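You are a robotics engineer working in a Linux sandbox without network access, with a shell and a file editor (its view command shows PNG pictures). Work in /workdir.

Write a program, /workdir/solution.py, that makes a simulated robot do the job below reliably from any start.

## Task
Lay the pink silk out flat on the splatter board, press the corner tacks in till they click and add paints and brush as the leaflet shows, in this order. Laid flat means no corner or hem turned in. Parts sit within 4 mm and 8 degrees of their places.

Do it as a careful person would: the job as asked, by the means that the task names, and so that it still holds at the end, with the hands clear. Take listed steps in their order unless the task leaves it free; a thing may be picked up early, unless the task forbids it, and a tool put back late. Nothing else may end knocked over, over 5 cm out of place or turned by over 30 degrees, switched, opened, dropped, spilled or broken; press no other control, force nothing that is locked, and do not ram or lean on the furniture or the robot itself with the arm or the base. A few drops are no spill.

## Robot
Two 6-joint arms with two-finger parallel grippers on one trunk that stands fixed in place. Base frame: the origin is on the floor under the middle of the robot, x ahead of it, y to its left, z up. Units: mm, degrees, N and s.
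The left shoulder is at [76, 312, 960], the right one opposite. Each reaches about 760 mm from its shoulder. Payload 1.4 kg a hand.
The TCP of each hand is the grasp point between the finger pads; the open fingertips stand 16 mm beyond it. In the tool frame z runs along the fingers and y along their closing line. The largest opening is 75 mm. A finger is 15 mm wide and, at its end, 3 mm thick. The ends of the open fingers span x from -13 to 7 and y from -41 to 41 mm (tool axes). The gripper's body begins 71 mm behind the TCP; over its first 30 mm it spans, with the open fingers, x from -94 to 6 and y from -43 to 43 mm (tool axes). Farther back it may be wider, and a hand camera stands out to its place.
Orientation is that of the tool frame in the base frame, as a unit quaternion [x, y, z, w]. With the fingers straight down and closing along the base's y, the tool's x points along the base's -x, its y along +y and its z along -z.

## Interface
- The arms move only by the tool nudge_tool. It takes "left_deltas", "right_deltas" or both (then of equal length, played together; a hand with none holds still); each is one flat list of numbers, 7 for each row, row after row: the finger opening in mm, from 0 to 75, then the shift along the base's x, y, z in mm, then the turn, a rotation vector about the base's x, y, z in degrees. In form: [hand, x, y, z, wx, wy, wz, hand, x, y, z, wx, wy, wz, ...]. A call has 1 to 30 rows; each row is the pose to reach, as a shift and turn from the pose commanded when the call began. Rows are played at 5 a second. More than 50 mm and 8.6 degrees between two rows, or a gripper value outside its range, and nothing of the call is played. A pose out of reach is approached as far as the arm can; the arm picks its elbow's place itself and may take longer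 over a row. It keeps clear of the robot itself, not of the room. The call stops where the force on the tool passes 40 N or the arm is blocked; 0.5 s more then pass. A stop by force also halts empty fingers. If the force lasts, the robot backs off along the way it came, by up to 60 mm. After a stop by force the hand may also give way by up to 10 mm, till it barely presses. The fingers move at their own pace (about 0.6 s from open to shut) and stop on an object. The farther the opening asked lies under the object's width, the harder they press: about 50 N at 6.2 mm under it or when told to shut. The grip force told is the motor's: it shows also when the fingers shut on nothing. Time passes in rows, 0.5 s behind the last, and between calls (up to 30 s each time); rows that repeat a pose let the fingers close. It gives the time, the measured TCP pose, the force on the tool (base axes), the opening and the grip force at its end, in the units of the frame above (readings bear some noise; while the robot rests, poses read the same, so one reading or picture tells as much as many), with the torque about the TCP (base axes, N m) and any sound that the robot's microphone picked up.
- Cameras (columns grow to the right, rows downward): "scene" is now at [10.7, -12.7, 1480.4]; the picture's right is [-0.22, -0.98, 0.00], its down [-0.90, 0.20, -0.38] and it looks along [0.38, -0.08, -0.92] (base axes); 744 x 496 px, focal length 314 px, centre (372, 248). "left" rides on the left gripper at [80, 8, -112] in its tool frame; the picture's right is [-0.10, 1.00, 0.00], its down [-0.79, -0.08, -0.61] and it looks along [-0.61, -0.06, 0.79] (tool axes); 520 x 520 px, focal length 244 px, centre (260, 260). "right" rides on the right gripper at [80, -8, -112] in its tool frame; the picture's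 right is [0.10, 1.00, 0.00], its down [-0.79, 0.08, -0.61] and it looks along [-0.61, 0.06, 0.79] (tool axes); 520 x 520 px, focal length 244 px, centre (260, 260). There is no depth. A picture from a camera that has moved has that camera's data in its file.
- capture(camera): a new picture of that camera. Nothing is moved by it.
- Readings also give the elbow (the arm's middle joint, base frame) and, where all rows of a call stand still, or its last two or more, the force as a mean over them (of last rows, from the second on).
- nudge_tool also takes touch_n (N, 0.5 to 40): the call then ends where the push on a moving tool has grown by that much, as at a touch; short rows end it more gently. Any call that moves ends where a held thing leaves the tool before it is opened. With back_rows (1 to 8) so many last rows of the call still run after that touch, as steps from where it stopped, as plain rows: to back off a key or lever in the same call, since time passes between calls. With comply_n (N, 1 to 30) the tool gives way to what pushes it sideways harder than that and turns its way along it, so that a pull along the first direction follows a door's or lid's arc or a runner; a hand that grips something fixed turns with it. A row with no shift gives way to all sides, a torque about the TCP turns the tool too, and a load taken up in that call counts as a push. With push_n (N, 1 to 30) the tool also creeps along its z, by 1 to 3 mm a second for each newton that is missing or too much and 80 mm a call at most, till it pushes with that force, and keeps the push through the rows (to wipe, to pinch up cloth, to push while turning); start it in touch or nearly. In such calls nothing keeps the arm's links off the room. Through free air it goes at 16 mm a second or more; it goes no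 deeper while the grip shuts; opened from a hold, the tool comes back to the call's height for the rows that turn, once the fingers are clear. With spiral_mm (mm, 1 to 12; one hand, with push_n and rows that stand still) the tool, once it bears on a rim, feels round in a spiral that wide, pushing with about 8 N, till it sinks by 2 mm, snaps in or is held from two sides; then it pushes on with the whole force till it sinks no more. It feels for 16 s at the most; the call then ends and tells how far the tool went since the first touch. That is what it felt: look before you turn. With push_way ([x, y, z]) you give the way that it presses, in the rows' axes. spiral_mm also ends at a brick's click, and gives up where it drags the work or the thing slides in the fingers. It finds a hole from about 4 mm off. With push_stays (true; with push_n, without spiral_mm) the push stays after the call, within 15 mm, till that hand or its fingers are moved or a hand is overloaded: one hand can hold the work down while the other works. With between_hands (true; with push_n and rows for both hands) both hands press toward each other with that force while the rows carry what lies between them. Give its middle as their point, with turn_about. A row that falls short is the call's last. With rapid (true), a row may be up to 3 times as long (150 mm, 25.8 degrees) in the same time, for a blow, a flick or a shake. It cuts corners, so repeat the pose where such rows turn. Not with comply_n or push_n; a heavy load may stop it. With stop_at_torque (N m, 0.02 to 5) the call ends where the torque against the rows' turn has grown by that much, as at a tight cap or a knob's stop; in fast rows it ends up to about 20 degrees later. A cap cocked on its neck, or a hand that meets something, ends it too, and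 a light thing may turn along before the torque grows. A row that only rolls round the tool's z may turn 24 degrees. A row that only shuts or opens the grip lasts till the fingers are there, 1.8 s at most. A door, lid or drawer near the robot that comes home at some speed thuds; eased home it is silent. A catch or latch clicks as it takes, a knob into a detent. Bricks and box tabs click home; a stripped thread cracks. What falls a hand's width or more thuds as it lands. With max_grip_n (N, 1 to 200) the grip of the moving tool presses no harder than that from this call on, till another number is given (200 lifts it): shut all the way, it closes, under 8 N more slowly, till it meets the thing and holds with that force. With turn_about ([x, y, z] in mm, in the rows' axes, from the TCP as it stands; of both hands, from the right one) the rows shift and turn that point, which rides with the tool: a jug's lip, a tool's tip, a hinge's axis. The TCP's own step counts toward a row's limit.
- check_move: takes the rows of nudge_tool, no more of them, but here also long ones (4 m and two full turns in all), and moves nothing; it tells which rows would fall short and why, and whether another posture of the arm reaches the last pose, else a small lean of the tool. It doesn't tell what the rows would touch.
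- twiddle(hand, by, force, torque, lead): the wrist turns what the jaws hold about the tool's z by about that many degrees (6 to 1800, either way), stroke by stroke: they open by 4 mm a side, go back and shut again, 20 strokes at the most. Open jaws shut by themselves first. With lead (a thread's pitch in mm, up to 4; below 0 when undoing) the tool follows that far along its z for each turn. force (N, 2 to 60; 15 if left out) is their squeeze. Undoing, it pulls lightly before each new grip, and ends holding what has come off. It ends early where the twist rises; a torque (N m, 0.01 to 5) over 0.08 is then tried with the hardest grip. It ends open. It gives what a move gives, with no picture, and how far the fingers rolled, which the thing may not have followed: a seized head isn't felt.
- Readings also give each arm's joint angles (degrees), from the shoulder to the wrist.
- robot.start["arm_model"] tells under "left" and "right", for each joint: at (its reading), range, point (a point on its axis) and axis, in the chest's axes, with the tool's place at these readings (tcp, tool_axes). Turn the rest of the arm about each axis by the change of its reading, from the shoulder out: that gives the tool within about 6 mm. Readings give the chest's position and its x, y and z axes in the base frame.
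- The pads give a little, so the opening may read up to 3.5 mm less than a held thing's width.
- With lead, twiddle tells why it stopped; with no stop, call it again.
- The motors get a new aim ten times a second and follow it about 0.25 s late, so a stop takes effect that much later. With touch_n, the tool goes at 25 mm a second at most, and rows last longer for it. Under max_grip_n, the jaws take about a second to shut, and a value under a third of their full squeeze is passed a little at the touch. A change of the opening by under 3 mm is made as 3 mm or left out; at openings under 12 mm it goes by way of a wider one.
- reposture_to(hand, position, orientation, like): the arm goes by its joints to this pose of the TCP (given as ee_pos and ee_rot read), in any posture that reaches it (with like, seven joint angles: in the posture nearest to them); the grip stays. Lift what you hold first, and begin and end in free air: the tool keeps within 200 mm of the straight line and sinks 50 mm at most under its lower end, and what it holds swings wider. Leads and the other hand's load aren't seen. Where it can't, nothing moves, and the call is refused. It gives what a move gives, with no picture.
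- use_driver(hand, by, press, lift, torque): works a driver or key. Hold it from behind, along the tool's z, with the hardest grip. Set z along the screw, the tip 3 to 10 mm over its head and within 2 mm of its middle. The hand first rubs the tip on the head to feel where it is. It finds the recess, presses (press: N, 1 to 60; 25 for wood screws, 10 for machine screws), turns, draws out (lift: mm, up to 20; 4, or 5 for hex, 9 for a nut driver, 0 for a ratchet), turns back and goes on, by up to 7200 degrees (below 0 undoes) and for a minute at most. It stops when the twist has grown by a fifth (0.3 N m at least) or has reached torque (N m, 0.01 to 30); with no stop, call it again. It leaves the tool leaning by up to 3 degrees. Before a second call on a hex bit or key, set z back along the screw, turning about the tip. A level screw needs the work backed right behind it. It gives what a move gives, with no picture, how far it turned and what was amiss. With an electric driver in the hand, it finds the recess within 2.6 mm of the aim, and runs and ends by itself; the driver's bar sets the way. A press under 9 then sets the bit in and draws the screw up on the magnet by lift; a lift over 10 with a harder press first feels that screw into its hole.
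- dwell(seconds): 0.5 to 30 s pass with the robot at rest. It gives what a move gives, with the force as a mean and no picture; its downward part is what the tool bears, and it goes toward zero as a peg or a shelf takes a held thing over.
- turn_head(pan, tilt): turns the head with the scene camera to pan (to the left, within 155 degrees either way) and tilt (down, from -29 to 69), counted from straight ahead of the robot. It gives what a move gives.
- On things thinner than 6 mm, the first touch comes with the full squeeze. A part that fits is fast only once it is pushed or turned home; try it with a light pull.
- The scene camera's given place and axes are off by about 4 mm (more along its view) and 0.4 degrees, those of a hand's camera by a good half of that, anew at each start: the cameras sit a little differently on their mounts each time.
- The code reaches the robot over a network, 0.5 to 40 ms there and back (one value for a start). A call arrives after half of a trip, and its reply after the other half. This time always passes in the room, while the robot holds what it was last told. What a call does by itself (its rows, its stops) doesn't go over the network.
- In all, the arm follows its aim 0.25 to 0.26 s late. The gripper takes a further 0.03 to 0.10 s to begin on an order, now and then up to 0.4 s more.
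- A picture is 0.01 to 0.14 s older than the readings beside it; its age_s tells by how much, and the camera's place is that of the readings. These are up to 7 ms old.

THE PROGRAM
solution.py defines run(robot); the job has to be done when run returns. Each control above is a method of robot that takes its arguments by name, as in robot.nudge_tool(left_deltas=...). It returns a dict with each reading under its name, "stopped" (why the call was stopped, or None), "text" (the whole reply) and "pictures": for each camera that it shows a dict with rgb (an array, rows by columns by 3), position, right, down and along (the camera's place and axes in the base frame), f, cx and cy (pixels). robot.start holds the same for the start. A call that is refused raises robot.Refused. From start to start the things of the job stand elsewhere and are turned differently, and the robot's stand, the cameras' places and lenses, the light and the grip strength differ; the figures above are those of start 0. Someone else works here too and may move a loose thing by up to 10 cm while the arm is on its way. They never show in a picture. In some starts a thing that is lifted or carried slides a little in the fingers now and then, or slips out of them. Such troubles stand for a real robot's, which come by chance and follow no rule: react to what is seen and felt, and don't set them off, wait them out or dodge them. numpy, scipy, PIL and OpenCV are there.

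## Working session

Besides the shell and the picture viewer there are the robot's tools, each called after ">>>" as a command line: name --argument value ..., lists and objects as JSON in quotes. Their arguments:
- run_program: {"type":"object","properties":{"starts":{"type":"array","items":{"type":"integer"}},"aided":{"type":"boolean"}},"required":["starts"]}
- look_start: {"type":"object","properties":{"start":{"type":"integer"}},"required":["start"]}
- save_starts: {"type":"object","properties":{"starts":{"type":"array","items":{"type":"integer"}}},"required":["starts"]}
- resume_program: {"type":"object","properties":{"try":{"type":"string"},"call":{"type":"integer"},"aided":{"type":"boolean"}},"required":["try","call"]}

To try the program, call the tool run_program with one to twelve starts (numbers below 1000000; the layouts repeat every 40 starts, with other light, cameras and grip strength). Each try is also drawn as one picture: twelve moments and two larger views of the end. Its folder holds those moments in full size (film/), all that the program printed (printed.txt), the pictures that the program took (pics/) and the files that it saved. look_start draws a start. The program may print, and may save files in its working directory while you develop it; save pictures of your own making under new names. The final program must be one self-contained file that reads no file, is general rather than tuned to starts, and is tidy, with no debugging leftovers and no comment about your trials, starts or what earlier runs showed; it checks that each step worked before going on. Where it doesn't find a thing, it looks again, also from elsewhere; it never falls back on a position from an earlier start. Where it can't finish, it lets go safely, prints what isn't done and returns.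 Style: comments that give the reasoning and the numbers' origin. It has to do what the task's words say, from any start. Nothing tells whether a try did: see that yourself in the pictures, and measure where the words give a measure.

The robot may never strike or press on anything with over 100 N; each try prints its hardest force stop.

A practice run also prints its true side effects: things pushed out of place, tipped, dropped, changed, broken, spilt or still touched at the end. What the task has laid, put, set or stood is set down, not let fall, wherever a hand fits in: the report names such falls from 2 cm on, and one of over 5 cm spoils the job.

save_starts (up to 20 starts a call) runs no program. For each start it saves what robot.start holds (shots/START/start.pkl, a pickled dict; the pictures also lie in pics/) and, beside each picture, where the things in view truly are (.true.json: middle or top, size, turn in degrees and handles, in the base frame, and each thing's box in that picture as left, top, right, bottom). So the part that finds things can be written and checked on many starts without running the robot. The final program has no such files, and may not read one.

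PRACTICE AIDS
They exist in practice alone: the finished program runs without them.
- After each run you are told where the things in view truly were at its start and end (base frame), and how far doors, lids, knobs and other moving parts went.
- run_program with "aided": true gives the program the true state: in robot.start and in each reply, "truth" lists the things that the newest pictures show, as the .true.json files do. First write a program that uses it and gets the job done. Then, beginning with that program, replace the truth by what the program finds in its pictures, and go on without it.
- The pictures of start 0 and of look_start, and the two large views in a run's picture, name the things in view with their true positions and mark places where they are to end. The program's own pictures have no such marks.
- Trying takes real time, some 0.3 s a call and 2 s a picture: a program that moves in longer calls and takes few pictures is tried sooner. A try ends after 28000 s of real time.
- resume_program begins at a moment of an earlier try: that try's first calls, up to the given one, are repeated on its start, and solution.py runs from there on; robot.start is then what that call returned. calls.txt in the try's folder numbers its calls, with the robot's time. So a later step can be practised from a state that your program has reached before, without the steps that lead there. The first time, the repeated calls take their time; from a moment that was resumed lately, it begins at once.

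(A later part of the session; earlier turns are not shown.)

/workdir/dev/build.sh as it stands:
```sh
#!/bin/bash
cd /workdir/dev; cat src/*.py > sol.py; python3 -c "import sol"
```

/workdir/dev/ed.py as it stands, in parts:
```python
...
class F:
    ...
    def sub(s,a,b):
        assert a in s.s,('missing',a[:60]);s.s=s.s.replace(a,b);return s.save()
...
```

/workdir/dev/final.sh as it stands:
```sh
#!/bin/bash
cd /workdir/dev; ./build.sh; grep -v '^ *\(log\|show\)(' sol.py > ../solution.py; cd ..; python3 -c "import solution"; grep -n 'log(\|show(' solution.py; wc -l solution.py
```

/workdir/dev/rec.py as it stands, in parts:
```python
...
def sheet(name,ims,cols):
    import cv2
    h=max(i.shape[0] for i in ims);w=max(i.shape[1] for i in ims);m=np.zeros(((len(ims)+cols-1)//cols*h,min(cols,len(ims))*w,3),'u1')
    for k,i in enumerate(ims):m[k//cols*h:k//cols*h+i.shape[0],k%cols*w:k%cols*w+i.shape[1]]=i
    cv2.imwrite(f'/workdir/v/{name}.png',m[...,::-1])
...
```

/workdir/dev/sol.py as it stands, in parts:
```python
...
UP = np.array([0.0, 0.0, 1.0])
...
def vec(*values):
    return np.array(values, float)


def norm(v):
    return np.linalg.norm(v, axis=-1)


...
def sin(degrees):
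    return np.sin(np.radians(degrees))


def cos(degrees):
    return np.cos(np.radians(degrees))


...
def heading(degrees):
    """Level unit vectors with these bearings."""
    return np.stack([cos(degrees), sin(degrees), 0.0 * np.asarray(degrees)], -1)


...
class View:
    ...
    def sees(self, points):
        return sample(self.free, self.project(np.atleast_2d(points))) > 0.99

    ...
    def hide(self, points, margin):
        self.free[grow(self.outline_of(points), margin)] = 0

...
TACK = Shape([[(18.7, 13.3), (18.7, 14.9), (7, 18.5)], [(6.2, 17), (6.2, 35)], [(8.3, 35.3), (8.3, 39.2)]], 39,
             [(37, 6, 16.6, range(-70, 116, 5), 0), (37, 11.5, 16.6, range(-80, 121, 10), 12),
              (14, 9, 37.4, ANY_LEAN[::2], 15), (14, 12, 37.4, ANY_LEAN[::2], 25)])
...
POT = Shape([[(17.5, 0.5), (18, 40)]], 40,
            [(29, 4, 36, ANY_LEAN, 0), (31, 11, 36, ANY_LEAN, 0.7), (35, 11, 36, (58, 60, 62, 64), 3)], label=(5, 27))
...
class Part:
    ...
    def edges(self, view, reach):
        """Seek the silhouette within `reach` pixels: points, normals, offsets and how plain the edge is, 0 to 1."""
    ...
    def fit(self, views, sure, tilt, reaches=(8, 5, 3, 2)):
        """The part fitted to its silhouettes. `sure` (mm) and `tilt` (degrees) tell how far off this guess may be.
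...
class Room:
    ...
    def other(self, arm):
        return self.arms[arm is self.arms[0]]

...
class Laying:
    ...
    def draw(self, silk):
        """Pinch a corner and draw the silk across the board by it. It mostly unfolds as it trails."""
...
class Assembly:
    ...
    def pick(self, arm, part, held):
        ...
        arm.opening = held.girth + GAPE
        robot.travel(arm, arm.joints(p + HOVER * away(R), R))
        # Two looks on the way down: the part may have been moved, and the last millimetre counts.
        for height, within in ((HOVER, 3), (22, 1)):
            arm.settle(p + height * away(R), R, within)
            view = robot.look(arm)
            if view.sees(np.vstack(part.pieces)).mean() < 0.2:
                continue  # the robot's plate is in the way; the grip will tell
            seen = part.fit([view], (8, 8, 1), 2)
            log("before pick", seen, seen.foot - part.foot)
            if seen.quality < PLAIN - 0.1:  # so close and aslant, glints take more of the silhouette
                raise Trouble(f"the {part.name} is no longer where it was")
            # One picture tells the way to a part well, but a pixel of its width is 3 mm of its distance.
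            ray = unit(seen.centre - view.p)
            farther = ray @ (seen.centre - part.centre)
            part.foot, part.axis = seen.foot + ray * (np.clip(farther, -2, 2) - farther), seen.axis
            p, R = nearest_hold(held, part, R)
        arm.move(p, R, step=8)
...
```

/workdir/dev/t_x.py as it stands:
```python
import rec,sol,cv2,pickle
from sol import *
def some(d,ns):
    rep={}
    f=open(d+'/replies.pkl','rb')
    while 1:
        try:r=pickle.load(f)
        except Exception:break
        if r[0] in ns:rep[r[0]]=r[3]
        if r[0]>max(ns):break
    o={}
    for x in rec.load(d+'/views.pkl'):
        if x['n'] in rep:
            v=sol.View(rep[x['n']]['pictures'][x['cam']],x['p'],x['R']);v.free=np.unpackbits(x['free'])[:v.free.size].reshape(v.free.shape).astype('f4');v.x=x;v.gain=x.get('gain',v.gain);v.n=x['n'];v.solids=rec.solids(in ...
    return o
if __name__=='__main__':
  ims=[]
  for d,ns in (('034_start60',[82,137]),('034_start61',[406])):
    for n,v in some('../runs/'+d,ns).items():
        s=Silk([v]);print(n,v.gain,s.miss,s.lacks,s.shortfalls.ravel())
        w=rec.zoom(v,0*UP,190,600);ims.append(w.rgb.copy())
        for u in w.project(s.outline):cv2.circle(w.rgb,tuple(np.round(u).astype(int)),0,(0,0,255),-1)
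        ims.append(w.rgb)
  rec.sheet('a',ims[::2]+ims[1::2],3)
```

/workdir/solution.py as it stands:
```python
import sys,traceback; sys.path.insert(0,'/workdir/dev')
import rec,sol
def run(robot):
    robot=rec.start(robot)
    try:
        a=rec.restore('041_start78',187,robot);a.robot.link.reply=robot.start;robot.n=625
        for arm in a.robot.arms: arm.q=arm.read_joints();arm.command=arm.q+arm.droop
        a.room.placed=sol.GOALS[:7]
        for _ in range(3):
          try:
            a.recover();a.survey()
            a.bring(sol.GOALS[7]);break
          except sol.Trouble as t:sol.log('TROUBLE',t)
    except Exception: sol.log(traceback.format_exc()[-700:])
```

```bash
cd /workdir/dev; python3 - <<'EOF'
from ed import F
F('70').sub('''            seen = part.fit([view], (8, 8, 1), 2)
''','''            seen = part.fit([view], (8, 8, 1), 2 if part.shape is TACK else (0.5, 0.5, 2))
''')
EOF
./build.sh; python3 - <<'EOF'
import rec,sol,numpy as np
from sol import *
from t_x import some
ims=[]
for d,n,c,t in (('041_start117',321,(110.8,253.2,-2.2),42),('041_start74',255,(43.3,253.4,-2.7),41)):
    v=some('../runs/'+d,[n])[n];ax=sin(t)*heading(91)+cos(t)*UP;p=Part(TACK,'teal',vec(*c)-19.5*ax,ax)
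    ims+=[v.rgb[60:420,80:440],rec.draw(v,p,35,360)]
    print(v.p,v.x['board'],p.fit([v],(8,8,1),2).quality,v.sees(np.vstack(p.pieces)).mean(),v.gain)
rec.sheet('a',ims,4)
EOF
sed -n '/def contour/,/def fit(/p' src/30_parts.py; grep -n -A32 'def likeness\|def layer' src/20_board.py | head -70
```

```text
[ 72.7 406.5  53.3] True 0.2777777777777778 1.0 [1.2 1.1 1.2]
[ -0.1 401.5  37.8] True 0.16666666666666666 1.0 [1.1 1.1 1.1]
    def contour(self, view):
        """Points along the silhouette about 2 pixels apart, and their outward normals in the picture."""
        pieces = [piece for piece in self.pieces if piece[:, 2].max() > TABLE] or self.pieces
        hulls, points, normals, owners = [], [], [], []
        for k, piece in enumerate(pieces):
            uv = np.clip(view.project(piece), -2e3, 2e3)
            order = cv2.convexHull(uv.astype(np.float32), returnPoints=False)[:, 0]
            after = np.roll(order, -1)
            edge = uv[after] - uv[order]
            normal = unit(edge[:, ::-1] * (1, -1))
            hulls.append((normal, (normal * uv[order]).sum(1)))
            run = np.r_[0, np.cumsum(norm(edge))]
            count = int(np.clip(run[-1] / 2, 12, 150))
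            share, i = np.modf(np.interp((np.arange(count) + 0.5) * run[-1] / count, run, np.arange(len(run))))
            i = np.minimum(i.astype(int), len(order) - 1)
            points.append(piece[order[i]] + share[:, None] * (piece[after[i]] - piece[order[i]]))
            normals.append(normal[i])
            owners += [k] * count
        points, normals = np.vstack(points), np.vstack(normals)
        uv, height = view.project(points), (points - self.foot) @ self.axis
        keep = ((height <= self.shape.label[0]) | (height >= self.shape.label[1])) & ~view.screened(points)
        for k, (normal, offset) in enumerate(hulls):
            keep &= (np.array(owners) == k) | ((uv @ normal.T - offset).max(1) > 0.5)
        return points[keep], normals[keep]

    def edges(self, view, reach):
        """Seek the silhouette within `reach` pixels: points, normals, offsets and how plain the edge is, 0 to 1."""
        points, normal = self.contour(view)
        steps = np.arange(-reach - 2, reach + 2.01, 0.5)
        path = view.project(points)[:, None] + steps[:, None] * normal[:, None]
        if not len(path):
            return points, normal, steps[:0], steps[:0]
        own, colour, free = (sample(image, path) for image in (view.likeness(self.colour), view.smooth, view.free))
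        # The colour test picks the edge; the steepest change of colour places it, as that needs no threshold.
        plain = np.maximum(own[:, :-8] - own[:, 8:], 0)
        # Any contrast has to do where the colour is lost: an upright handle is in shade before a wall as pale as
        # itself, and a lid that is seen flat mirrors the room.
        flat = abs(unit(view.p - points) @ self.axis) < 0.45
        lost = flat & ((points - self.foot) @ self.axis > 39) & (self.shape is POT)
        lost |= self.shape is BRUSH and self.axis[2] > 0.5
        plain = np.maximum(plain, 0.4 * ramp(norm(colour[:, :-8] - colour[:, 8:]), 5, 30) * lost[:, None])
        plain = plain * (np.minimum(free[:, :-8], free[:, 8:]) > 0.99)
        slope = norm(colour[:, 5:-3] - colour[:, 3:-5])
        steps, rows = steps[4:-4], np.arange(len(path))
        k = np.clip((np.minimum(plain, 0.5) * slope * (1 - 0.4 * (steps / reach) ** 2)).argmax(1), 1, len(steps) - 2)
        a, b, c = (slope[rows, k + d] for d in (-1, 0, 1))
        offset = steps[k] + 0.5 * np.clip(0.5 * (a - c) / np.minimum(a - 2 * b + c, -1e-6), -1, 1)
        seen = free[:, len(steps) // 2:][:, :9].min(1) > 0.99
        return points[seen], normal[seen], offset[seen], plain[rows, k][seen]

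    def fit(self, views, sure, tilt, reaches=(8, 5, 3, 2)):
125:    def likeness(self, material):
126-        """For each pixel, from 0 to 1, how much it looks like this material."""
127-        if material not in self.maps:
128-            colour = self.smooth / np.float32(self.gain)
129-            light = colour.mean(2)
130-            # The added 10 keeps the grain of dark pixels from passing for colour.
131-            r, g, b = np.moveaxis(colour / (light[..., None] + 10), 2, 0)
132-            burnt = ramp(self.smooth[..., 0], 235, 253)
133-            self.maps[material] = np.minimum.reduce(LOOKS[material](r - g, b - g, light, burnt)).astype(np.float32)
134-        return self.maps[material]
135-
136-
137-def ground(points):
138-    """Height of the board or the table under these places."""
139-    x, y = points[..., 0], points[..., 1]
140-    return np.where((abs(x) < BOARD_HALF) & (y > -BOARD_HALF) & (y < STRIP_END), 0.0, TABLE)
141-
142-
143-def board_edges():
144-    """Rows of: point, direction across the edge, RGB weights of the step there, 1 for a thin dark line."""
145-    rows, grey = [], (0.58, 0.58, 0.58)
146-    # Board to table loses mostly blue, board to wood gains red as well, wood to table loses red.
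147-    off_board, onto_wood, off_wood = (-0.45, 0, -0.9), (0.4, 0, -0.9), (-1, 0, 0)
148-
149-    def line(a, b, across, weights, thin=0):
150-        for p in np.linspace(a, b, int(norm(vec(*a) - b) / 7.5))[1:-1]:
151-            rows.append([*p, 0, *across, 0, *weights, thin])
152-
153-    def circle(centre, radius, weights, count):
154-        for d in heading(np.arange(count) * 360 / count):
155-            rows.append([*(centre + radius * d), *d, *weights, 0])
156-
157-    h, s, o = BOARD_HALF, STRIP_END, OUTLINE
```

View /workdir/v/a.png

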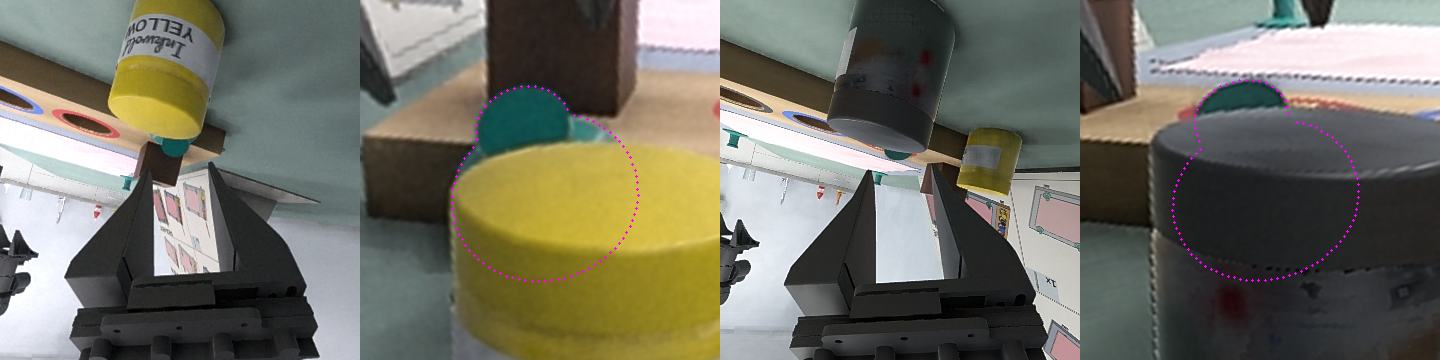

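```bash
cd /workdir/dev; grep -n -A14 'def hide\|def sees\|def screened' src/20_board.py | cut -c1-140; python3 - <<'EOF'
from ed import F
F('70').sub('''            if view.sees(np.vstack(part.pieces)).mean() < 0.2:
                continue  # the robot's plate is in the way; the grip will tell
''','''            for other in room.loose + room.placed:
                if norm(other.centre - view.p) < norm(part.centre - view.p) - 20:
                    view.hide(np.vstack(other.pieces), 3)
            if view.sees(np.vstack(part.pieces)).mean() < 0.2:
                continue  # a pot or the robot's plate is in the way; the grip will tell
''')
EOF
./build.sh; python3 - <<'EOF'
import rec,sol,numpy as np
from sol import *
from t_x import some
for d,n,c,t,o in (('041_start117',321,(110.8,253.2,-2.2),42,(87,315,-20)),('041_start74',255,(43.3,253.4,-2.7),41,(18,316,-20))):
    v=some('../runs/'+d,[n])[n];ax=sin(t)*heading(91)+cos(t)*UP;p=Part(TACK,'teal',vec(*c)-19.5*ax,ax)
    v.hide(np.vstack(Part(POT,'red',vec(*o)).pieces),3);s=p.fit([v],(8,8,1),2)
    print(s.quality,s.foot-p.foot,v.sees(np.vstack(p.pieces)).mean(),len(p.edges(v,8)[0]))
EOF
```

```text
90:    def sees(self, points):
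91-        return sample(self.free, self.project(np.atleast_2d(points))) > 0.99
92-
93:    def screened(self, points):
94-        """Which points lie in, or close behind, one of the view's solids."""
95-        way = points + np.arange(3, 50, 3)[:, None, None] * unit(self.p - points)
96-        return np.min([solid.distance(way).min(0) for solid in self.solids], 0) < 0.8
97-
98-    def shift(self, change):
99-        self.p, self.R = self.p + change[:3], turn(change[3:]) @ self.R
100-
101-    def outline_of(self, points):
102-        """Mask of the convex body that these points span."""
103-        mask = np.zeros(self.free.shape, np.uint8)
104-        ahead = points[(points - self.p) @ self.R[:, 2] > 5]
105-        if len(ahead) > 2:
106-            uv = np.clip(self.project(ahead), -2e4, 2e4)
107-            cv2.fillConvexPoly(mask, cv2.convexHull(np.round(uv).astype(np.int32)), 1)
--
110:    def hide(self, points, margin):
111-        self.free[grow(self.outline_of(points), margin)] = 0
112-
113-    def balance(self, usual):
114-        """Find exposure and colour cast from the table and the board's rim, if enough of them shows."""
115-        points = grid(np.arange(-195, 170, 12), np.arange(-200, 480, 12), [0])
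116-        points = points[abs(points).max(1) > OUTLINE + 8]
117-        points[:, 2] = ground(points)
118-        ratio = ((sample(self.smooth, self.project(points)) + 1) / board_colours(points))[self.sees(points)]
119-        if usual is not None:
120-            # A camera keeps its cast, so what has quite another colour is something that lies on the table.
121-            self.gain, ratio = usual, ratio[abs(ratio / ratio[:, 1:2] - usual / usual[1]).max(1) < 0.15]
122-        if len(ratio) > 30:
123-            self.gain = np.median(ratio / ratio[:, 1:2], 0) * np.percentile(ratio[:, 1], 60)
124-
0.96 [-0.4  0.2  0.2] 0.3047619047619048 24
0.0 [0. 0. 0.] 0.06666666666666667 11
```

```bash
cd /workdir; dev/final.sh; awk 'length>120' solution.py; cp solution.py dev/solution_043.py; rm -rf dev/src_043; cp -r dev/src dev/src_043
```

```text
2142 solution.py
```

>>> run_program --starts '[404,405,408,414,417,419,422,423,428,429,430,433]'

```text
start 404: the program ran to its end; ended at 1052 s after 750 calls; force stops 0; side effects: none; picture: runs/043_start404/film.png
truly, at the start (base frame, mm): pink silk middle [463.0, -341.0, 757.0], its own corners [[489.0, -279.0, 740.0], [502.0, -408.0, 740.0], [393.0, -440.0, 740.0], [397.0, -228.0, 742.0]], 43% lying open; splatter board top [500.0, -40.0, 760.0], turned -90.0 degrees; red paint pot middle [385.0, 466.0, 760.0], turned -139.0 degrees; blue paint pot middle [707.0, 342.0, 760.0], turned 48.0 degrees; black paint pot middle [322.0, 208.0, 760.0], turned 175.0 degrees; yellow paint pot middle [637.0, 233.0, 760.0], turned 97.0 degrees; white splatter brush middle [539.0, 371.0, 754.0], turned -56.0 degrees; silk tack middle [500.0, 276.0, 759.0], turned 62.0 degrees; silk tack middle [674.0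, 442.0, 759.0], turned -114.0 degrees; silk tack middle [363.0, 397.0, 759.0], turned -126.0 degrees; silk tack middle [416.0, 214.0, 757.0], turned -156.0 degrees; tack block middle [390.0, 305.0, 749.0], turned -90.0 degrees; brush rest middle [533.0, 368.0, 747.0], turned -56.0 degrees
truly, at the end (base frame, mm): pink silk middle [500.0, -40.0, 760.0], its own corners [[623.0, 85.0, 760.0], [624.0, -163.0, 760.0], [376.0, -163.0, 760.0], [376.0, 84.0, 763.0]], 100% lying open; splatter board top [500.0, -40.0, 760.0], turned -90.0 degrees; red paint pot middle [554.0, 158.0, 769.0], turned -168.0 degrees; blue paint pot middle [496.0, 158.0, 769.0], turned 43.0 degrees; black paint pot middle [439.0, 158.0, 769.0], turned 136.0 degrees; yellow paint pot middle [381.0, 158.0, 769.0], turned 116.0 degrees; white splatter brush middle [618.0, 158.0, 841.0], turned -122.0 degrees; silk tack middle [369.0, -135.0, 768.0], turned 8.0 degrees; silk tack middle [631.0, -135.0, 768.0], turned 149.0 degrees; silk tack middle [631.0, 55.0, 768.0], turned 147.0 degrees; silk tack middle [369.0, 55.0, 768.0], turned -117.0 degrees; tack block middle [390.0, 305.0, 749.0], turned -90.0 degrees; brush rest middle [535.0, 365.0, 747.0], turned -56.0 degrees
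The splatter board is set up.

start 405: the program ran to its end; ended at 780 s after 569 calls; force stops 0; side effects: none; picture: runs/043_start405/film.png
truly, at the start (base frame, mm): pink silk middle [413.0, -491.0, 757.0], its own corners [[439.0, -429.0, 740.0], [452.0, -558.0, 740.0], [343.0, -590.0, 740.0], [347.0, -378.0, 742.0]], 43% lying open; splatter board top [450.0, -190.0, 760.0], turned -90.0 degrees; red paint pot middle [539.0, 105.0, 760.0], turned 68.0 degrees; blue paint pot middle [542.0, 183.0, 760.0], turned -172.0 degrees; black paint pot middle [587.0, 301.0, 760.0], turned 81.0 degrees; yellow paint pot middle [479.0, 143.0, 760.0], turned -12.0 degrees; white splatter brush middle [457.0, 226.0, 754.0], turned -90.0 degrees; silk tack middle [284.0, 133.0, 756.0], turned -101.0 degrees; silk tack middle [475.0, 63.0, 757.0], turned 150.0 degrees; silk tack middle [316.0, 264.0, 759.0], turned 102.0 degrees; silk tack middle [473.0, 310.0, 759.0], turned 11.0 degrees; tack block middle [355.0, 130.0, 749.0], turned -86.0 degrees; brush rest middle [451.0, 227.0, 747.0], turned -90.0 degrees
truly, at the end (base frame, mm): pink silk middle [449.0, -188.0, 760.0], its own corners [[571.0, -65.0, 760.0], [574.0, -311.0, 760.0], [326.0, -312.0, 760.0], [324.0, -64.0, 761.0]], 100% lying open; splatter board top [450.0, -190.0, 760.0], turned -90.0 degrees; red paint pot middle [505.0, 9.0, 769.0], turned 123.0 degrees; blue paint pot middle [447.0, 9.0, 769.0], turned -132.0 degrees; black paint pot middle [388.0, 9.0, 769.0], turned 46.0 degrees; yellow paint pot middle [331.0, 9.0, 769.0], turned 34.0 degrees; white splatter brush middle [568.0, 8.0, 841.0], turned -135.0 degrees; silk tack middle [319.0, -95.0, 768.0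], turned 146.0 degrees; silk tack middle [581.0, -95.0, 768.0], turned 95.0 degrees; silk tack middle [581.0, -285.0, 768.0], turned 51.0 degrees; silk tack middle [319.0, -285.0, 768.0], turned -64.0 degrees; brush rest middle [451.0, 226.0, 747.0], turned -90.0 degrees
The splatter board is set up.

start 408: the program ran to its end; ended at 1186 s after 844 calls; force stops 0; side effects: none; picture: runs/043_start408/film.png
truly, at the start (base frame, mm): pink silk middle [363.0, -341.0, 757.0], its own corners [[389.0, -279.0, 740.0], [402.0, -409.0, 740.0], [293.0, -441.0, 740.0], [297.0, -228.0, 742.0]], 43% lying open; splatter board top [400.0, -40.0, 760.0], turned -90.0 degrees; red paint pot middle [242.0, 426.0, 760.0], turned -167.0 degrees; blue paint pot middle [504.0, 349.0, 760.0], turned 61.0 degrees; black paint pot middle [430.0, 283.0, 760.0], turned 164.0 degrees; yellow paint pot middle [558.0, 220.0, 760.0], turned -23.0 degrees; white splatter brush middle [403.0, 418.0, 754.0], turned -89.0 degrees; silk tack middle [354.0, 213.0, 757.0], turned -54.0 degrees; silk tack middle [408.0, 357.0, 759.0], turned -134.0 degrees; silk tack middle [227.0, 365.0, 756.0], turned -20.0 degrees; silk tack middle [482.0, 477.0, 759.0], turned -93.0 degrees; tack block middle [290.0, 313.0, 749.0], turned -96.0 degrees; brush rest middle [397.0, 419.0, 747.0], turned -89.0 degrees
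truly, at the end (base frame, mm): pink silk middle [400.0, -40.0, 760.0], its own corners [[525.0, 83.0, 760.0], [523.0, -165.0, 760.0], [276.0, -163.0, 760.0], [277.0, 85.0, 761.0]], 100% lying open; splatter board top [400.0, -40.0, 760.0], turned -90.0 degrees; red paint pot middle [454.0, 158.0, 769.0], turned 140.0 degrees; blue paint pot middle [397.0, 159.0, 769.0], turned 86.0 degrees; black paint pot middle [339.0, 158.0, 769.0], turned 158.0 degrees; yellow paint pot middle [280.0, 158.0, 769.0], turned -93.0 degrees; white splatter brush middle [518.0, 157.0, 841.0], turned -141.0 degrees; silk tack middle [531.0, 55.0, 768.0], turned -50.0 degrees; silk tack middle [269.0, -135.0, 768.0], turned 162.0 degrees; silk tack middle [269.0, 55.0, 768.0], turned 20.0 degrees; silk tack middle [531.0, -135.0, 768.0], turned -169.0 degrees; tack block middle [291.0, 313.0, 749.0], turned -97.0 degrees; brush rest middle [397.0, 417.0, 747.0], turned -89.0 degrees
The splatter board is set up.

start 414: the program ran to its end; ended at 1161 s after 814 calls; force stops 0; side effects: none; picture: runs/043_start414/film.png
truly, at the start (base frame, mm): pink silk middle [463.0, -341.0, 757.0], its own corners [[489.0, -279.0, 740.0], [502.0, -408.0, 740.0], [393.0, -440.0, 740.0], [397.0, -228.0, 742.0]], 43% lying open; splatter board top [500.0, -40.0, 760.0], turned -90.0 degrees; red paint pot middle [601.0, 309.0, 760.0], turned 91.0 degrees; blue paint pot middle [497.0, 256.0, 760.0], turned -94.0 degrees; black paint pot middle [344.0, 407.0, 760.0], turned -92.0 degrees; yellow paint pot middle [764.0, 307.0, 760.0], turned -173.0 degrees; white splatter brush middle [615.0, 446.0, 754.0], turned -98.0 degrees; silk tack middle [434.0, 456.0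, 759.0], turned -18.0 degrees; silk tack middle [495.0, 317.0, 759.0], turned -31.0 degrees; silk tack middle [400.0, 214.0, 757.0], turned -107.0 degrees; silk tack middle [305.0, 319.0, 759.0], turned -85.0 degrees; tack block middle [390.0, 305.0, 749.0], turned -90.0 degrees
truly, at the end (base frame, mm): pink silk middle [500.0, -39.0, 760.0], its own corners [[624.0, 85.0, 760.0], [624.0, -163.0, 760.0], [376.0, -163.0, 760.0], [375.0, 85.0, 762.0]], 100% lying open; splatter board top [500.0, -40.0, 760.0], turned -90.0 degrees; red paint pot middle [554.0, 158.0, 769.0], turned 93.0 degrees; blue paint pot middle [497.0, 158.0, 769.0], turned -95.0 degrees; black paint pot middle [438.0, 159.0, 769.0], turned -172.0 degrees; yellow paint pot middle [382.0, 158.0, 769.0], turned -158.0 degrees; white splatter brush middle [618.0, 158.0, 841.0], turned -119.0 degrees; silk tack middle [369.0, -135.0, 768.0], turned -99.0 degrees; silk tack middle [631.0, 55.0, 768.0], turned -51.0 degrees; silk tack middle [369.0, 55.0, 768.0], turned -49.0 degrees; silk tack middle [631.0, -135.0, 768.0], turned -124.0 degrees; tack block middle [390.0, 305.0, 749.0], turned -90.0 degrees
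The splatter board is set up.

start 417: the program ran to its end; ended at 841 s after 597 calls; force stops 0; side effects: none; picture: runs/043_start417/film.png
truly, at the start (base frame, mm): pink silk middle [363.0, -341.0, 757.0], its own corners [[389.0, -279.0, 740.0], [402.0, -408.0, 740.0], [293.0, -440.0, 740.0], [297.0, -228.0, 742.0]], 43% lying open; splatter board top [400.0, -40.0, 760.0], turned -90.0 degrees; red paint pot middle [595.0, 200.0, 760.0], turned -155.0 degrees; blue paint pot middle [446.0, 228.0, 760.0], turned 170.0 degrees; black paint pot middle [406.0, 317.0, 760.0], turned 119.0 degrees; yellow paint pot middle [552.0, 278.0, 760.0], turned 36.0 degrees; white splatter brush middle [464.0, 417.0, 754.0], turned -91.0 degrees; silk tack middle [211.0, 185.0, 759.0], turned -85.0 degrees; silk tack middle [244.0, 416.0, 759.0], turned 117.0 degrees; silk tack middle [313.0, 437.0, 759.0], turned 94.0 degrees; silk tack middle [281.0, 221.0, 759.0], turned -77.0 degrees; tack block middle [290.0, 305.0, 749.0], turned -90.0 degrees; brush rest middle [458.0, 417.0, 747.0], turned -91.0 degrees
truly, at the end (base frame, mm): pink silk middle [400.0, -41.0, 760.0], its own corners [[523.0, 83.0, 760.0], [524.0, -165.0, 760.0], [276.0, -164.0, 760.0], [276.0, 84.0, 761.0]], 100% lying open; splatter board top [400.0, -40.0, 760.0], turned -90.0 degrees; red paint pot middle [454.0, 158.0, 769.0], turned -165.0 degrees; blue paint pot middle [396.0, 158.0, 769.0], turned -110.0 degrees; black paint pot middle [339.0, 159.0, 769.0], turned 119.0 degrees; yellow paint pot middle [280.0, 158.0, 769.0], turned -24.0 degrees; white splatter brush middle [518.0, 158.0, 841.0], turned -137.0 degrees; silk tack middle [531.0, 55.0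, 768.0], turned 141.0 degrees; silk tack middle [269.0, 55.0, 768.0], turned 18.0 degrees; silk tack middle [269.0, -135.0, 768.0], turned 4.0 degrees; silk tack middle [531.0, -135.0, 768.0], turned -152.0 degrees; tack block middle [290.0, 305.0, 749.0], turned -90.0 degrees; brush rest middle [458.0, 417.0, 747.0], turned -92.0 degrees
The splatter board is set up.

start 419: the program ran to its end; ended at 773 s after 557 calls; force stops 0; side effects: none; picture: runs/043_start419/film.png
truly, at the start (base frame, mm): pink silk middle [363.0, -341.0, 757.0], its own corners [[389.0, -279.0, 740.0], [402.0, -409.0, 740.0], [293.0, -441.0, 740.0], [297.0, -228.0, 742.0]], 43% lying open; splatter board top [400.0, -40.0, 760.0], turned -90.0 degrees; red paint pot middle [449.0, 300.0, 760.0], turned 5.0 degrees; blue paint pot middle [578.0, 222.0, 760.0], turned 106.0 degrees; black paint pot middle [283.0, 449.0, 760.0], turned -93.0 degrees; yellow paint pot middle [391.0, 242.0, 760.0], turned 172.0 degrees; white splatter brush middle [443.0, 452.0, 754.0], turned -75.0 degrees; silk tack middle [451.0, 358.0, 759.0], turned 1.0 degrees; silk tack middle [211.0, 390.0, 759.0], turned -115.0 degrees; silk tack middle [537.0, 302.0, 759.0], turned 63.0 degrees; silk tack middle [199.0, 205.0, 759.0], turned -144.0 degrees; tack block middle [290.0, 305.0, 749.0], turned -90.0 degrees; brush rest middle [437.0, 451.0, 747.0], turned -75.0 degrees
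truly, at the end (base frame, mm): pink silk middle [400.0, -40.0, 760.0], its own corners [[524.0, 84.0, 760.0], [523.0, -163.0, 760.0], [276.0, -164.0, 760.0], [277.0, 84.0, 760.0]], 100% lying open; splatter board top [400.0, -40.0, 760.0], turned -90.0 degrees; red paint pot middle [454.0, 158.0, 769.0], turned -31.0 degrees; blue paint pot middle [396.0, 158.0, 769.0], turned 81.0 degrees; black paint pot middle [338.0, 158.0, 769.0], turned -158.0 degrees; yellow paint pot middle [280.0, 158.0, 769.0], turned 167.0 degrees; white splatter brush middle [518.0, 158.0, 841.0], turned -130.0 degrees; silk tack middle [269.0, -135.0, 768.0], turned -135.0 degrees; silk tack middle [531.0, 55.0, 768.0], turned 85.0 degrees; silk tack middle [531.0, -135.0, 768.0], turned 32.0 degrees; silk tack middle [269.0, 55.0, 768.0], turned 162.0 degrees; tack block middle [290.0, 305.0, 749.0], turned -90.0 degrees; brush rest middle [437.0, 451.0, 747.0], turned -75.0 degrees
The splatter board is set up.

start 422: the program ran to its end; ended at 1152 s after 823 calls; force stops 0; side effects: none; picture: runs/043_start422/film.png
truly, at the start (base frame, mm): pink silk middle [413.0, -341.0, 757.0], its own corners [[439.0, -279.0, 740.0], [452.0, -409.0, 740.0], [343.0, -441.0, 740.0], [347.0, -228.0, 742.0]], 43% lying open; splatter board top [450.0, -40.0, 760.0], turned -90.0 degrees; red paint pot middle [513.0, 247.0, 760.0], turned 67.0 degrees; blue paint pot middle [383.0, 474.0, 760.0], turned 56.0 degrees; black paint pot middle [510.0, 361.0, 760.0], turned 5.0 degrees; yellow paint pot middle [318.0, 438.0, 760.0], turned 169.0 degrees; white splatter brush middle [506.0, 423.0, 754.0], turned -80.0 degrees; silk tack middle [255.0, 385.0,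 759.0], turned 93.0 degrees; silk tack middle [270.0, 267.0, 756.0], turned -21.0 degrees; silk tack middle [335.0, 228.0, 755.0], turned -15.0 degrees; silk tack middle [451.0, 274.0, 759.0], turned 94.0 degrees; tack block middle [340.0, 305.0, 749.0], turned -90.0 degrees; brush rest middle [500.0, 422.0, 747.0], turned -80.0 degrees
truly, at the end (base frame, mm): pink silk middle [448.0, -38.0, 761.0], its own corners [[571.0, 86.0, 760.0], [573.0, -161.0, 760.0], [325.0, -162.0, 760.0], [326.0, 85.0, 761.0]], 100% lying open; splatter board top [450.0, -40.0, 760.0], turned -90.0 degrees; red paint pot middle [504.0, 158.0, 769.0], turned 72.0 degrees; blue paint pot middle [446.0, 158.0, 769.0], turned 25.0 degrees; black paint pot middle [389.0, 158.0, 769.0], turned -15.0 degrees; yellow paint pot middle [330.0, 158.0, 769.0], turned 124.0 degrees; white splatter brush middle [568.0, 157.0, 841.0], turned -119.0 degrees; silk tack middle [319.0, -135.0, 768.0], turned -72.0 degrees; silk tack middle [581.0, 55.0, 768.0], turned -112.0 degrees; silk tack middle [319.0, 55.0, 768.0], turned 142.0 degrees; silk tack middle [581.0, -135.0, 768.0], turned 114.0 degrees; tack block middle [340.0, 305.0, 749.0], turned -90.0 degrees; brush rest middle [500.0, 422.0, 747.0], turned -80.0 degrees
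The splatter board is set up.

start 423: the program ran to its end; ended at 1420 s after 860 calls; force stops 0; side effects: none; picture: runs/043_start423/film.png
truly, at the start (base frame, mm): pink silk middle [463.0, -341.0, 757.0], its own corners [[489.0, -279.0, 740.0], [502.0, -408.0, 740.0], [393.0, -440.0, 740.0], [397.0, -228.0, 742.0]], 43% lying open; splatter board top [500.0, -40.0, 760.0], turned -90.0 degrees; red paint pot middle [543.0, 463.0, 760.0], turned 178.0 degrees; blue paint pot middle [506.0, 266.0, 760.0], turned -40.0 degrees; black paint pot middle [644.0, 333.0, 760.0], turned 149.0 degrees; yellow paint pot middle [633.0, 219.0, 760.0], turned -173.0 degrees; white splatter brush middle [623.0, 400.0, 754.0], turned -82.0 degrees; silk tack middle [574.0, 287.0, 759.0], turned 154.0 degrees; silk tack middle [394.0, 455.0, 759.0], turned 161.0 degrees; silk tack middle [381.0, 216.0, 756.0], turned 106.0 degrees; silk tack middle [462.0, 436.0, 759.0], turned -172.0 degrees; tack block middle [390.0, 305.0, 749.0], turned -90.0 degrees
truly, at the end (base frame, mm): pink silk middle [502.0, -40.0, 761.0], its own corners [[626.0, 83.0, 760.0], [624.0, -165.0, 760.0], [377.0, -163.0, 760.0], [379.0, 85.0, 761.0]], 100% lying open; splatter board top [500.0, -40.0, 760.0], turned -90.0 degrees; red paint pot middle [555.0, 159.0, 769.0], turned 160.0 degrees; blue paint pot middle [496.0, 159.0, 769.0], turned -40.0 degrees; black paint pot middle [439.0, 158.0, 769.0], turned 144.0 degrees; yellow paint pot middle [381.0, 158.0, 769.0], turned -113.0 degrees; white splatter brush middle [618.0, 158.0, 841.0], turned -143.0 degrees; silk tack middle [369.0, -135.0, 768.0], turned 73.0 degrees; silk tack middle [631.0,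 55.0, 768.0], turned 139.0 degrees; silk tack middle [631.0, -135.0, 768.0], turned 77.0 degrees; silk tack middle [369.0, 55.0, 768.0], turned 122.0 degrees; tack block middle [390.0, 305.0, 749.0], turned -90.0 degrees
The splatter board is set up.

start 428: the program ran to its end; ended at 720 s after 533 calls; force stops 0; side effects: none; picture: runs/043_start428/film.png
truly, at the start (base frame, mm): pink silk middle [413.0, -291.0, 757.0], its own corners [[439.0, -229.0, 740.0], [452.0, -359.0, 740.0], [343.0, -391.0, 740.0], [347.0, -178.0, 742.0]], 43% lying open; splatter board top [450.0, 10.0, 760.0], turned -90.0 degrees; red paint pot middle [346.0, 513.0, 760.0], turned -58.0 degrees; blue paint pot middle [413.0, 335.0, 760.0], turned -109.0 degrees; black paint pot middle [589.0, 315.0, 760.0], turned 87.0 degrees; yellow paint pot middle [488.0, 369.0, 760.0], turned -109.0 degrees; white splatter brush middle [496.0, 509.0, 754.0], turned -89.0 degrees; silk tack middle [708.0, 371.0, 759.0], turned -102.0 degrees; silk tack middle [250.0, 430.0, 757.0], turned 143.0 degrees; silk tack middle [523.0, 269.0, 759.0], turned -131.0 degrees; silk tack middle [392.0, 270.0, 759.0], turned 54.0 degrees; tack block middle [317.0, 385.0, 749.0], turned -92.0 degrees; brush rest middle [490.0, 510.0, 747.0], turned -89.0 degrees
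truly, at the end (base frame, mm): pink silk middle [450.0, 10.0, 761.0], its own corners [[574.0, 133.0, 760.0], [572.0, -115.0, 760.0], [325.0, -112.0, 760.0], [329.0, 135.0, 762.0]], 100% lying open; splatter board top [450.0, 10.0, 760.0], turned -90.0 degrees; red paint pot middle [505.0, 207.0, 769.0], turned -89.0 degrees; blue paint pot middle [447.0, 208.0, 769.0], turned -109.0 degrees; black paint pot middle [388.0, 208.0, 769.0], turned 92.0 degrees; yellow paint pot middle [331.0, 209.0, 769.0], turned -114.0 degrees; white splatter brush middle [567.0, 208.0, 841.0], turned -152.0 degrees; silk tack middle [581.0, -85.0, 768.0], turned -116.0 degrees; silk tack middle [319.0, 105.0, 768.0], turned 145.0 degrees; silk tack middle [319.0, -85.0, 768.0], turned -140.0 degrees; silk tack middle [581.0, 105.0, 768.0], turned -27.0 degrees; tack block middle [318.0, 385.0, 749.0], turned -92.0 degrees; brush rest middle [490.0, 507.0, 747.0], turned -90.0 degrees
The splatter board is set up.

start 429: the program ran to its end; ended at 1385 s after 962 calls; force stops 0; side effects: none; picture: runs/043_start429/film.png
truly, at the start (base frame, mm): pink silk middle [313.0, -441.0, 757.0], its own corners [[339.0, -379.0, 740.0], [352.0, -508.0, 740.0], [243.0, -540.0, 740.0], [247.0, -328.0, 742.0]], 43% lying open; splatter board top [350.0, -140.0, 760.0], turned -90.0 degrees; red paint pot middle [521.0, 253.0, 760.0], turned -92.0 degrees; blue paint pot middle [418.0, 169.0, 760.0], turned -94.0 degrees; black paint pot middle [351.0, 365.0, 760.0], turned -178.0 degrees; yellow paint pot middle [489.0, 191.0, 760.0], turned 40.0 degrees; white splatter brush middle [388.0, 296.0, 754.0], turned -88.0 degrees; silk tack middle [216.0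, 345.0, 759.0], turned 46.0 degrees; silk tack middle [356.0, 226.0, 759.0], turned -73.0 degrees; silk tack middle [350.0, 144.0, 759.0], turned -16.0 degrees; silk tack middle [242.0, 115.0, 757.0], turned 174.0 degrees; tack block middle [240.0, 205.0, 749.0], turned -90.0 degrees; brush rest middle [382.0, 296.0, 747.0], turned -88.0 degrees; splatter board leaflet middle [708.0, -57.0, 873.0], turned -102.0 degrees
truly, at the end (base frame, mm): pink silk middle [352.0, -138.0, 761.0], its own corners [[475.0, -14.0, 760.0], [475.0, -261.0, 760.0], [227.0, -262.0, 760.0], [228.0, -13.0, 760.0]], 100% lying open; splatter board top [350.0, -140.0, 760.0], turned -90.0 degrees; red paint pot middle [405.0, 58.0, 769.0], turned -127.0 degrees; blue paint pot middle [346.0, 58.0, 769.0], turned -110.0 degrees; black paint pot middle [288.0, 59.0, 769.0], turned 138.0 degrees; yellow paint pot middle [230.0, 58.0, 769.0], turned 39.0 degrees; white splatter brush middle [467.0, 57.0, 841.0], turned -146.0 degrees; silk tack middle [219.0, -45.0, 768.0], turned 41.0 degrees; silk tack middle [219.0, -235.0, 768.0], turned -129.0 degrees; silk tack middle [481.0, -235.0, 768.0], turned -50.0 degrees; silk tack middle [481.0, -45.0, 768.0], turned 107.0 degrees; brush rest middle [382.0, 294.0, 747.0], turned -88.0 degrees; tack block middle [240.0, 205.0, 749.0], turned -90.0 degrees
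The splatter board is set up.

start 430: the program ran to its end; ended at 876 s after 635 calls; force stops 0; side effects: none; picture: runs/043_start430/film.png
truly, at the start (base frame, mm): pink silk middle [413.0, -491.0, 757.0], its own corners [[439.0, -429.0, 740.0], [452.0, -558.0, 740.0], [343.0, -590.0, 740.0], [347.0, -378.0, 742.0]], 43% lying open; splatter board top [450.0, -190.0, 760.0], turned -90.0 degrees; red paint pot middle [553.0, 71.0, 760.0], turned -64.0 degrees; blue paint pot middle [444.0, 323.0, 760.0], turned 169.0 degrees; black paint pot middle [288.0, 255.0, 760.0], turned 171.0 degrees; yellow paint pot middle [675.0, 237.0, 760.0], turned 50.0 degrees; white splatter brush middle [541.0, 260.0, 754.0], turned -101.0 degrees; silk tack middle [360.0, 70.0, 756.0], turned -57.0 degrees; silk tack middle [257.0, 135.0, 759.0], turned 74.0 degrees; silk tack middle [458.0, 100.0, 759.0], turned -81.0 degrees; silk tack middle [608.0, 139.0, 759.0], turned 64.0 degrees; tack block middle [340.0, 155.0, 749.0], turned -90.0 degrees; brush rest middle [535.0, 261.0, 747.0], turned -101.0 degrees
truly, at the end (base frame, mm): pink silk middle [450.0, -190.0, 760.0], its own corners [[574.0, -67.0, 760.0], [573.0, -315.0, 760.0], [325.0, -312.0, 760.0], [328.0, -64.0, 761.0]], 100% lying open; splatter board top [450.0, -190.0, 760.0], turned -90.0 degrees; red paint pot middle [504.0, 8.0, 769.0], turned 5.0 degrees; blue paint pot middle [447.0, 9.0, 769.0], turned -141.0 degrees; black paint pot middle [389.0, 9.0, 769.0], turned -115.0 degrees; yellow paint pot middle [331.0, 8.0, 769.0], turned 25.0 degrees; white splatter brush middle [568.0, 8.0, 841.0], turned -124.0 degrees; silk tack middle [319.0, -95.0, 768.0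], turned -32.0 degrees; silk tack middle [581.0, -95.0, 768.0], turned 4.0 degrees; silk tack middle [581.0, -285.0, 768.0], turned -121.0 degrees; silk tack middle [319.0, -285.0, 768.0], turned 13.0 degrees; tack block middle [340.0, 155.0, 749.0], turned -90.0 degrees
The splatter board is set up.

start 433: the program ran to its end; ended at 833 s after 602 calls; force stops 0; side effects: none; picture: runs/043_start433/film.png
truly, at the start (base frame, mm): pink silk middle [363.0, -391.0, 757.0], its own corners [[389.0, -329.0, 740.0], [402.0, -459.0, 740.0], [293.0, -491.0, 740.0], [297.0, -278.0, 742.0]], 43% lying open; splatter board top [400.0, -90.0, 760.0], turned -90.0 degrees; red paint pot middle [445.0, 275.0, 760.0], turned 114.0 degrees; blue paint pot middle [430.0, 203.0, 760.0], turned 61.0 degrees; black paint pot middle [335.0, 418.0, 760.0], turned -169.0 degrees; yellow paint pot middle [526.0, 306.0, 760.0], turned -96.0 degrees; white splatter brush middle [474.0, 384.0, 754.0], turned -95.0 degrees; silk tack middle [233.0, 358.0, 759.0], turned -2.0 degrees; silk tack middle [337.0, 164.0, 757.0], turned 26.0 degrees; silk tack middle [490.0, 163.0, 757.0], turned -168.0 degrees; silk tack middle [209.0, 279.0, 759.0], turned -78.0 degrees; tack block middle [290.0, 255.0, 749.0], turned -90.0 degrees; brush rest middle [468.0, 385.0, 747.0], turned -95.0 degrees
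truly, at the end (base frame, mm): pink silk middle [400.0, -90.0, 760.0], its own corners [[523.0, 34.0, 760.0], [524.0, -213.0, 760.0], [276.0, -214.0, 760.0], [276.0, 34.0, 761.0]], 100% lying open; splatter board top [400.0, -90.0, 760.0], turned -90.0 degrees; red paint pot middle [454.0, 108.0, 769.0], turned 68.0 degrees; blue paint pot middle [397.0, 108.0, 769.0], turned 56.0 degrees; black paint pot middle [339.0, 108.0, 769.0], turned -164.0 degrees; yellow paint pot middle [281.0, 109.0, 769.0], turned -46.0 degrees; white splatter brush middle [518.0, 107.0, 841.0], turned -140.0 degrees; silk tack middle [269.0, -185.0, 768.0], turned -3.0 degrees; silk tack middle [531.0, 5.0, 768.0], turned -98.0 degrees; silk tack middle [531.0, -185.0, 768.0], turned 76.0 degrees; silk tack middle [269.0, 5.0, 768.0], turned -159.0 degrees; tack block middle [290.0, 255.0, 749.0], turned -90.0 degrees; brush rest middle [468.0, 384.0, 747.0], turned -95.0 degrees
The splatter board is set up.
```

```bash
cd /workdir; cat dev/t_end.py; ls runs/043_start404 runs/043_start404/film; ls runs/043_start404/pics | tail -32 | tr '\n' ' '
```

```text
"""offline: is_seated and Silk on first and last surveys"""
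import sys,re,gc; sys.path.insert(0,'/workdir/dev')
import rec,sol,numpy as np
from sol import *
class R:pass
rec.R=R
Q=[]
sol.log=lambda *a:Q.append(round(a[1].quality,2))
for run in sys.argv[1:]:
    V=rec.views('/workdir/runs/'+run);R.B=rec.LAY[int(run.split('start')[1])%40][0]
    L=open(f'/workdir/runs/{run}/out.txt').read()
    e0=int(re.findall(r'\[(\d+) \d+s\] found',L)[0])
    for e in (e0,max(V)):
        s=max(n for n in V if n<=e and V[n].x['cam']=='scene');vs=[V[n] for n in V if s<=n<=e][-9:];R.truth=V[s].x['truth']
        o=[]
        for g in GOALS:Q.clear();o.append(f"{'Y' if is_seated(g,vs) else '-'}{max(Q)}")
        print(run,e,len(vs),*o,'\n    ',rec.fmt(Silk([V[s]])))
    del V,vs;gc.collect()
runs/043_start404:
calls.txt
film
film.png
pics
printed.txt
solution.py

runs/043_start404/film:
00_0s.png
01_39s.png
02_88s.png
03_130s.png
04_186s.png
05_270s.png
06_449s.png
07_546s.png
08_676s.png
09_836s.png
10_941s.png
11_1052s.png
749_right.json 749_right.png 751_left.json 751_left.png 752_right.json 752_right.png 769_left.json 769_left.png 770_right.json 770_right.png 778_scene.json 778_scene.png 780_right.json 780_right.png 782_right.json 782_right.png 784_right.json 784_right.png 786_right.json 786_right.png 789_left.json 789_left.png 791_left.json 791_left.png 793_left.json 793_left.png 795_left.json 795_left.png 797_left.json 797_left.png 799_scene.json 799_scene.png 
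```

View /workdir/runs/043_start404/film.png

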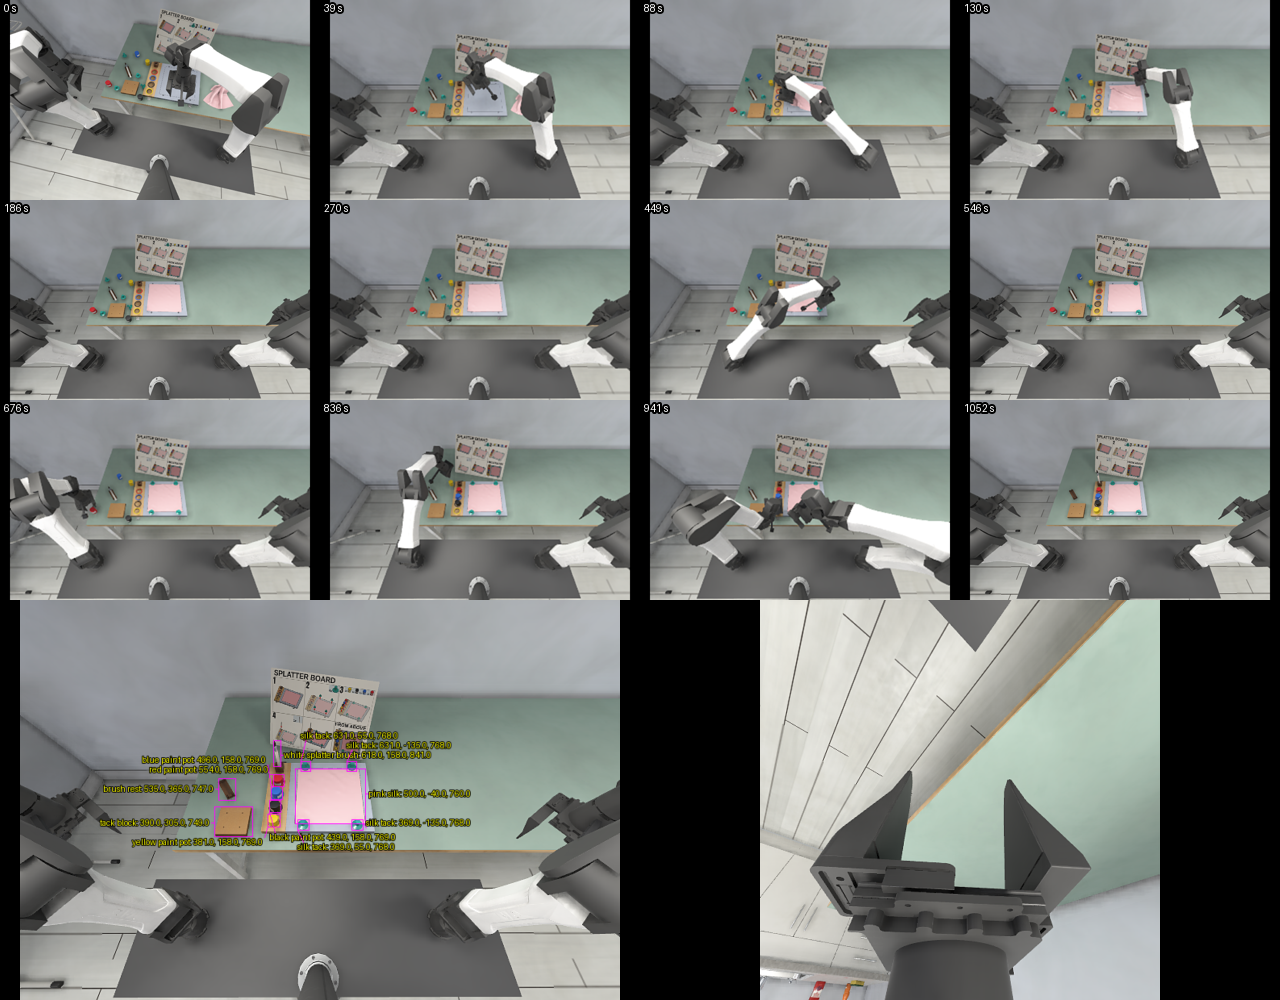

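```bash
cd /workdir; cat > dev/ends.py <<'EOF'
"""ends.py glob: last survey views of each run -> v/a.png (silk), v/b.png (pots, brush)"""
import sys,glob,cv2,numpy as np
sys.path.insert(0,'/workdir/dev');import rec
A=[];B=[]
for d in sorted(glob.glob('/workdir/runs/'+sys.argv[1])):
    P=sorted(glob.glob(d+'/pics/*.png'),key=lambda f:int(f.split('/')[-1].split('_')[0]))
    s=[i for i,f in enumerate(P) if 'scene' in f][-2]
    for L,f,box in((A,P[s+3],(20,380,70,450)),(B,P[s-1],(30,390,70,450))):
        im=cv2.imread(f)[box[0]:box[1],box[2]:box[3],::-1][::-1,::-1].copy();cv2.putText(im,d[-3:],(4,18),0,.6,(255,0,0),2);L.append(im)
rec.sheet('a',A,4);rec.sheet('b',B,4)
EOF
python3 dev/ends.py '043*'
```

```text
(no output)
```

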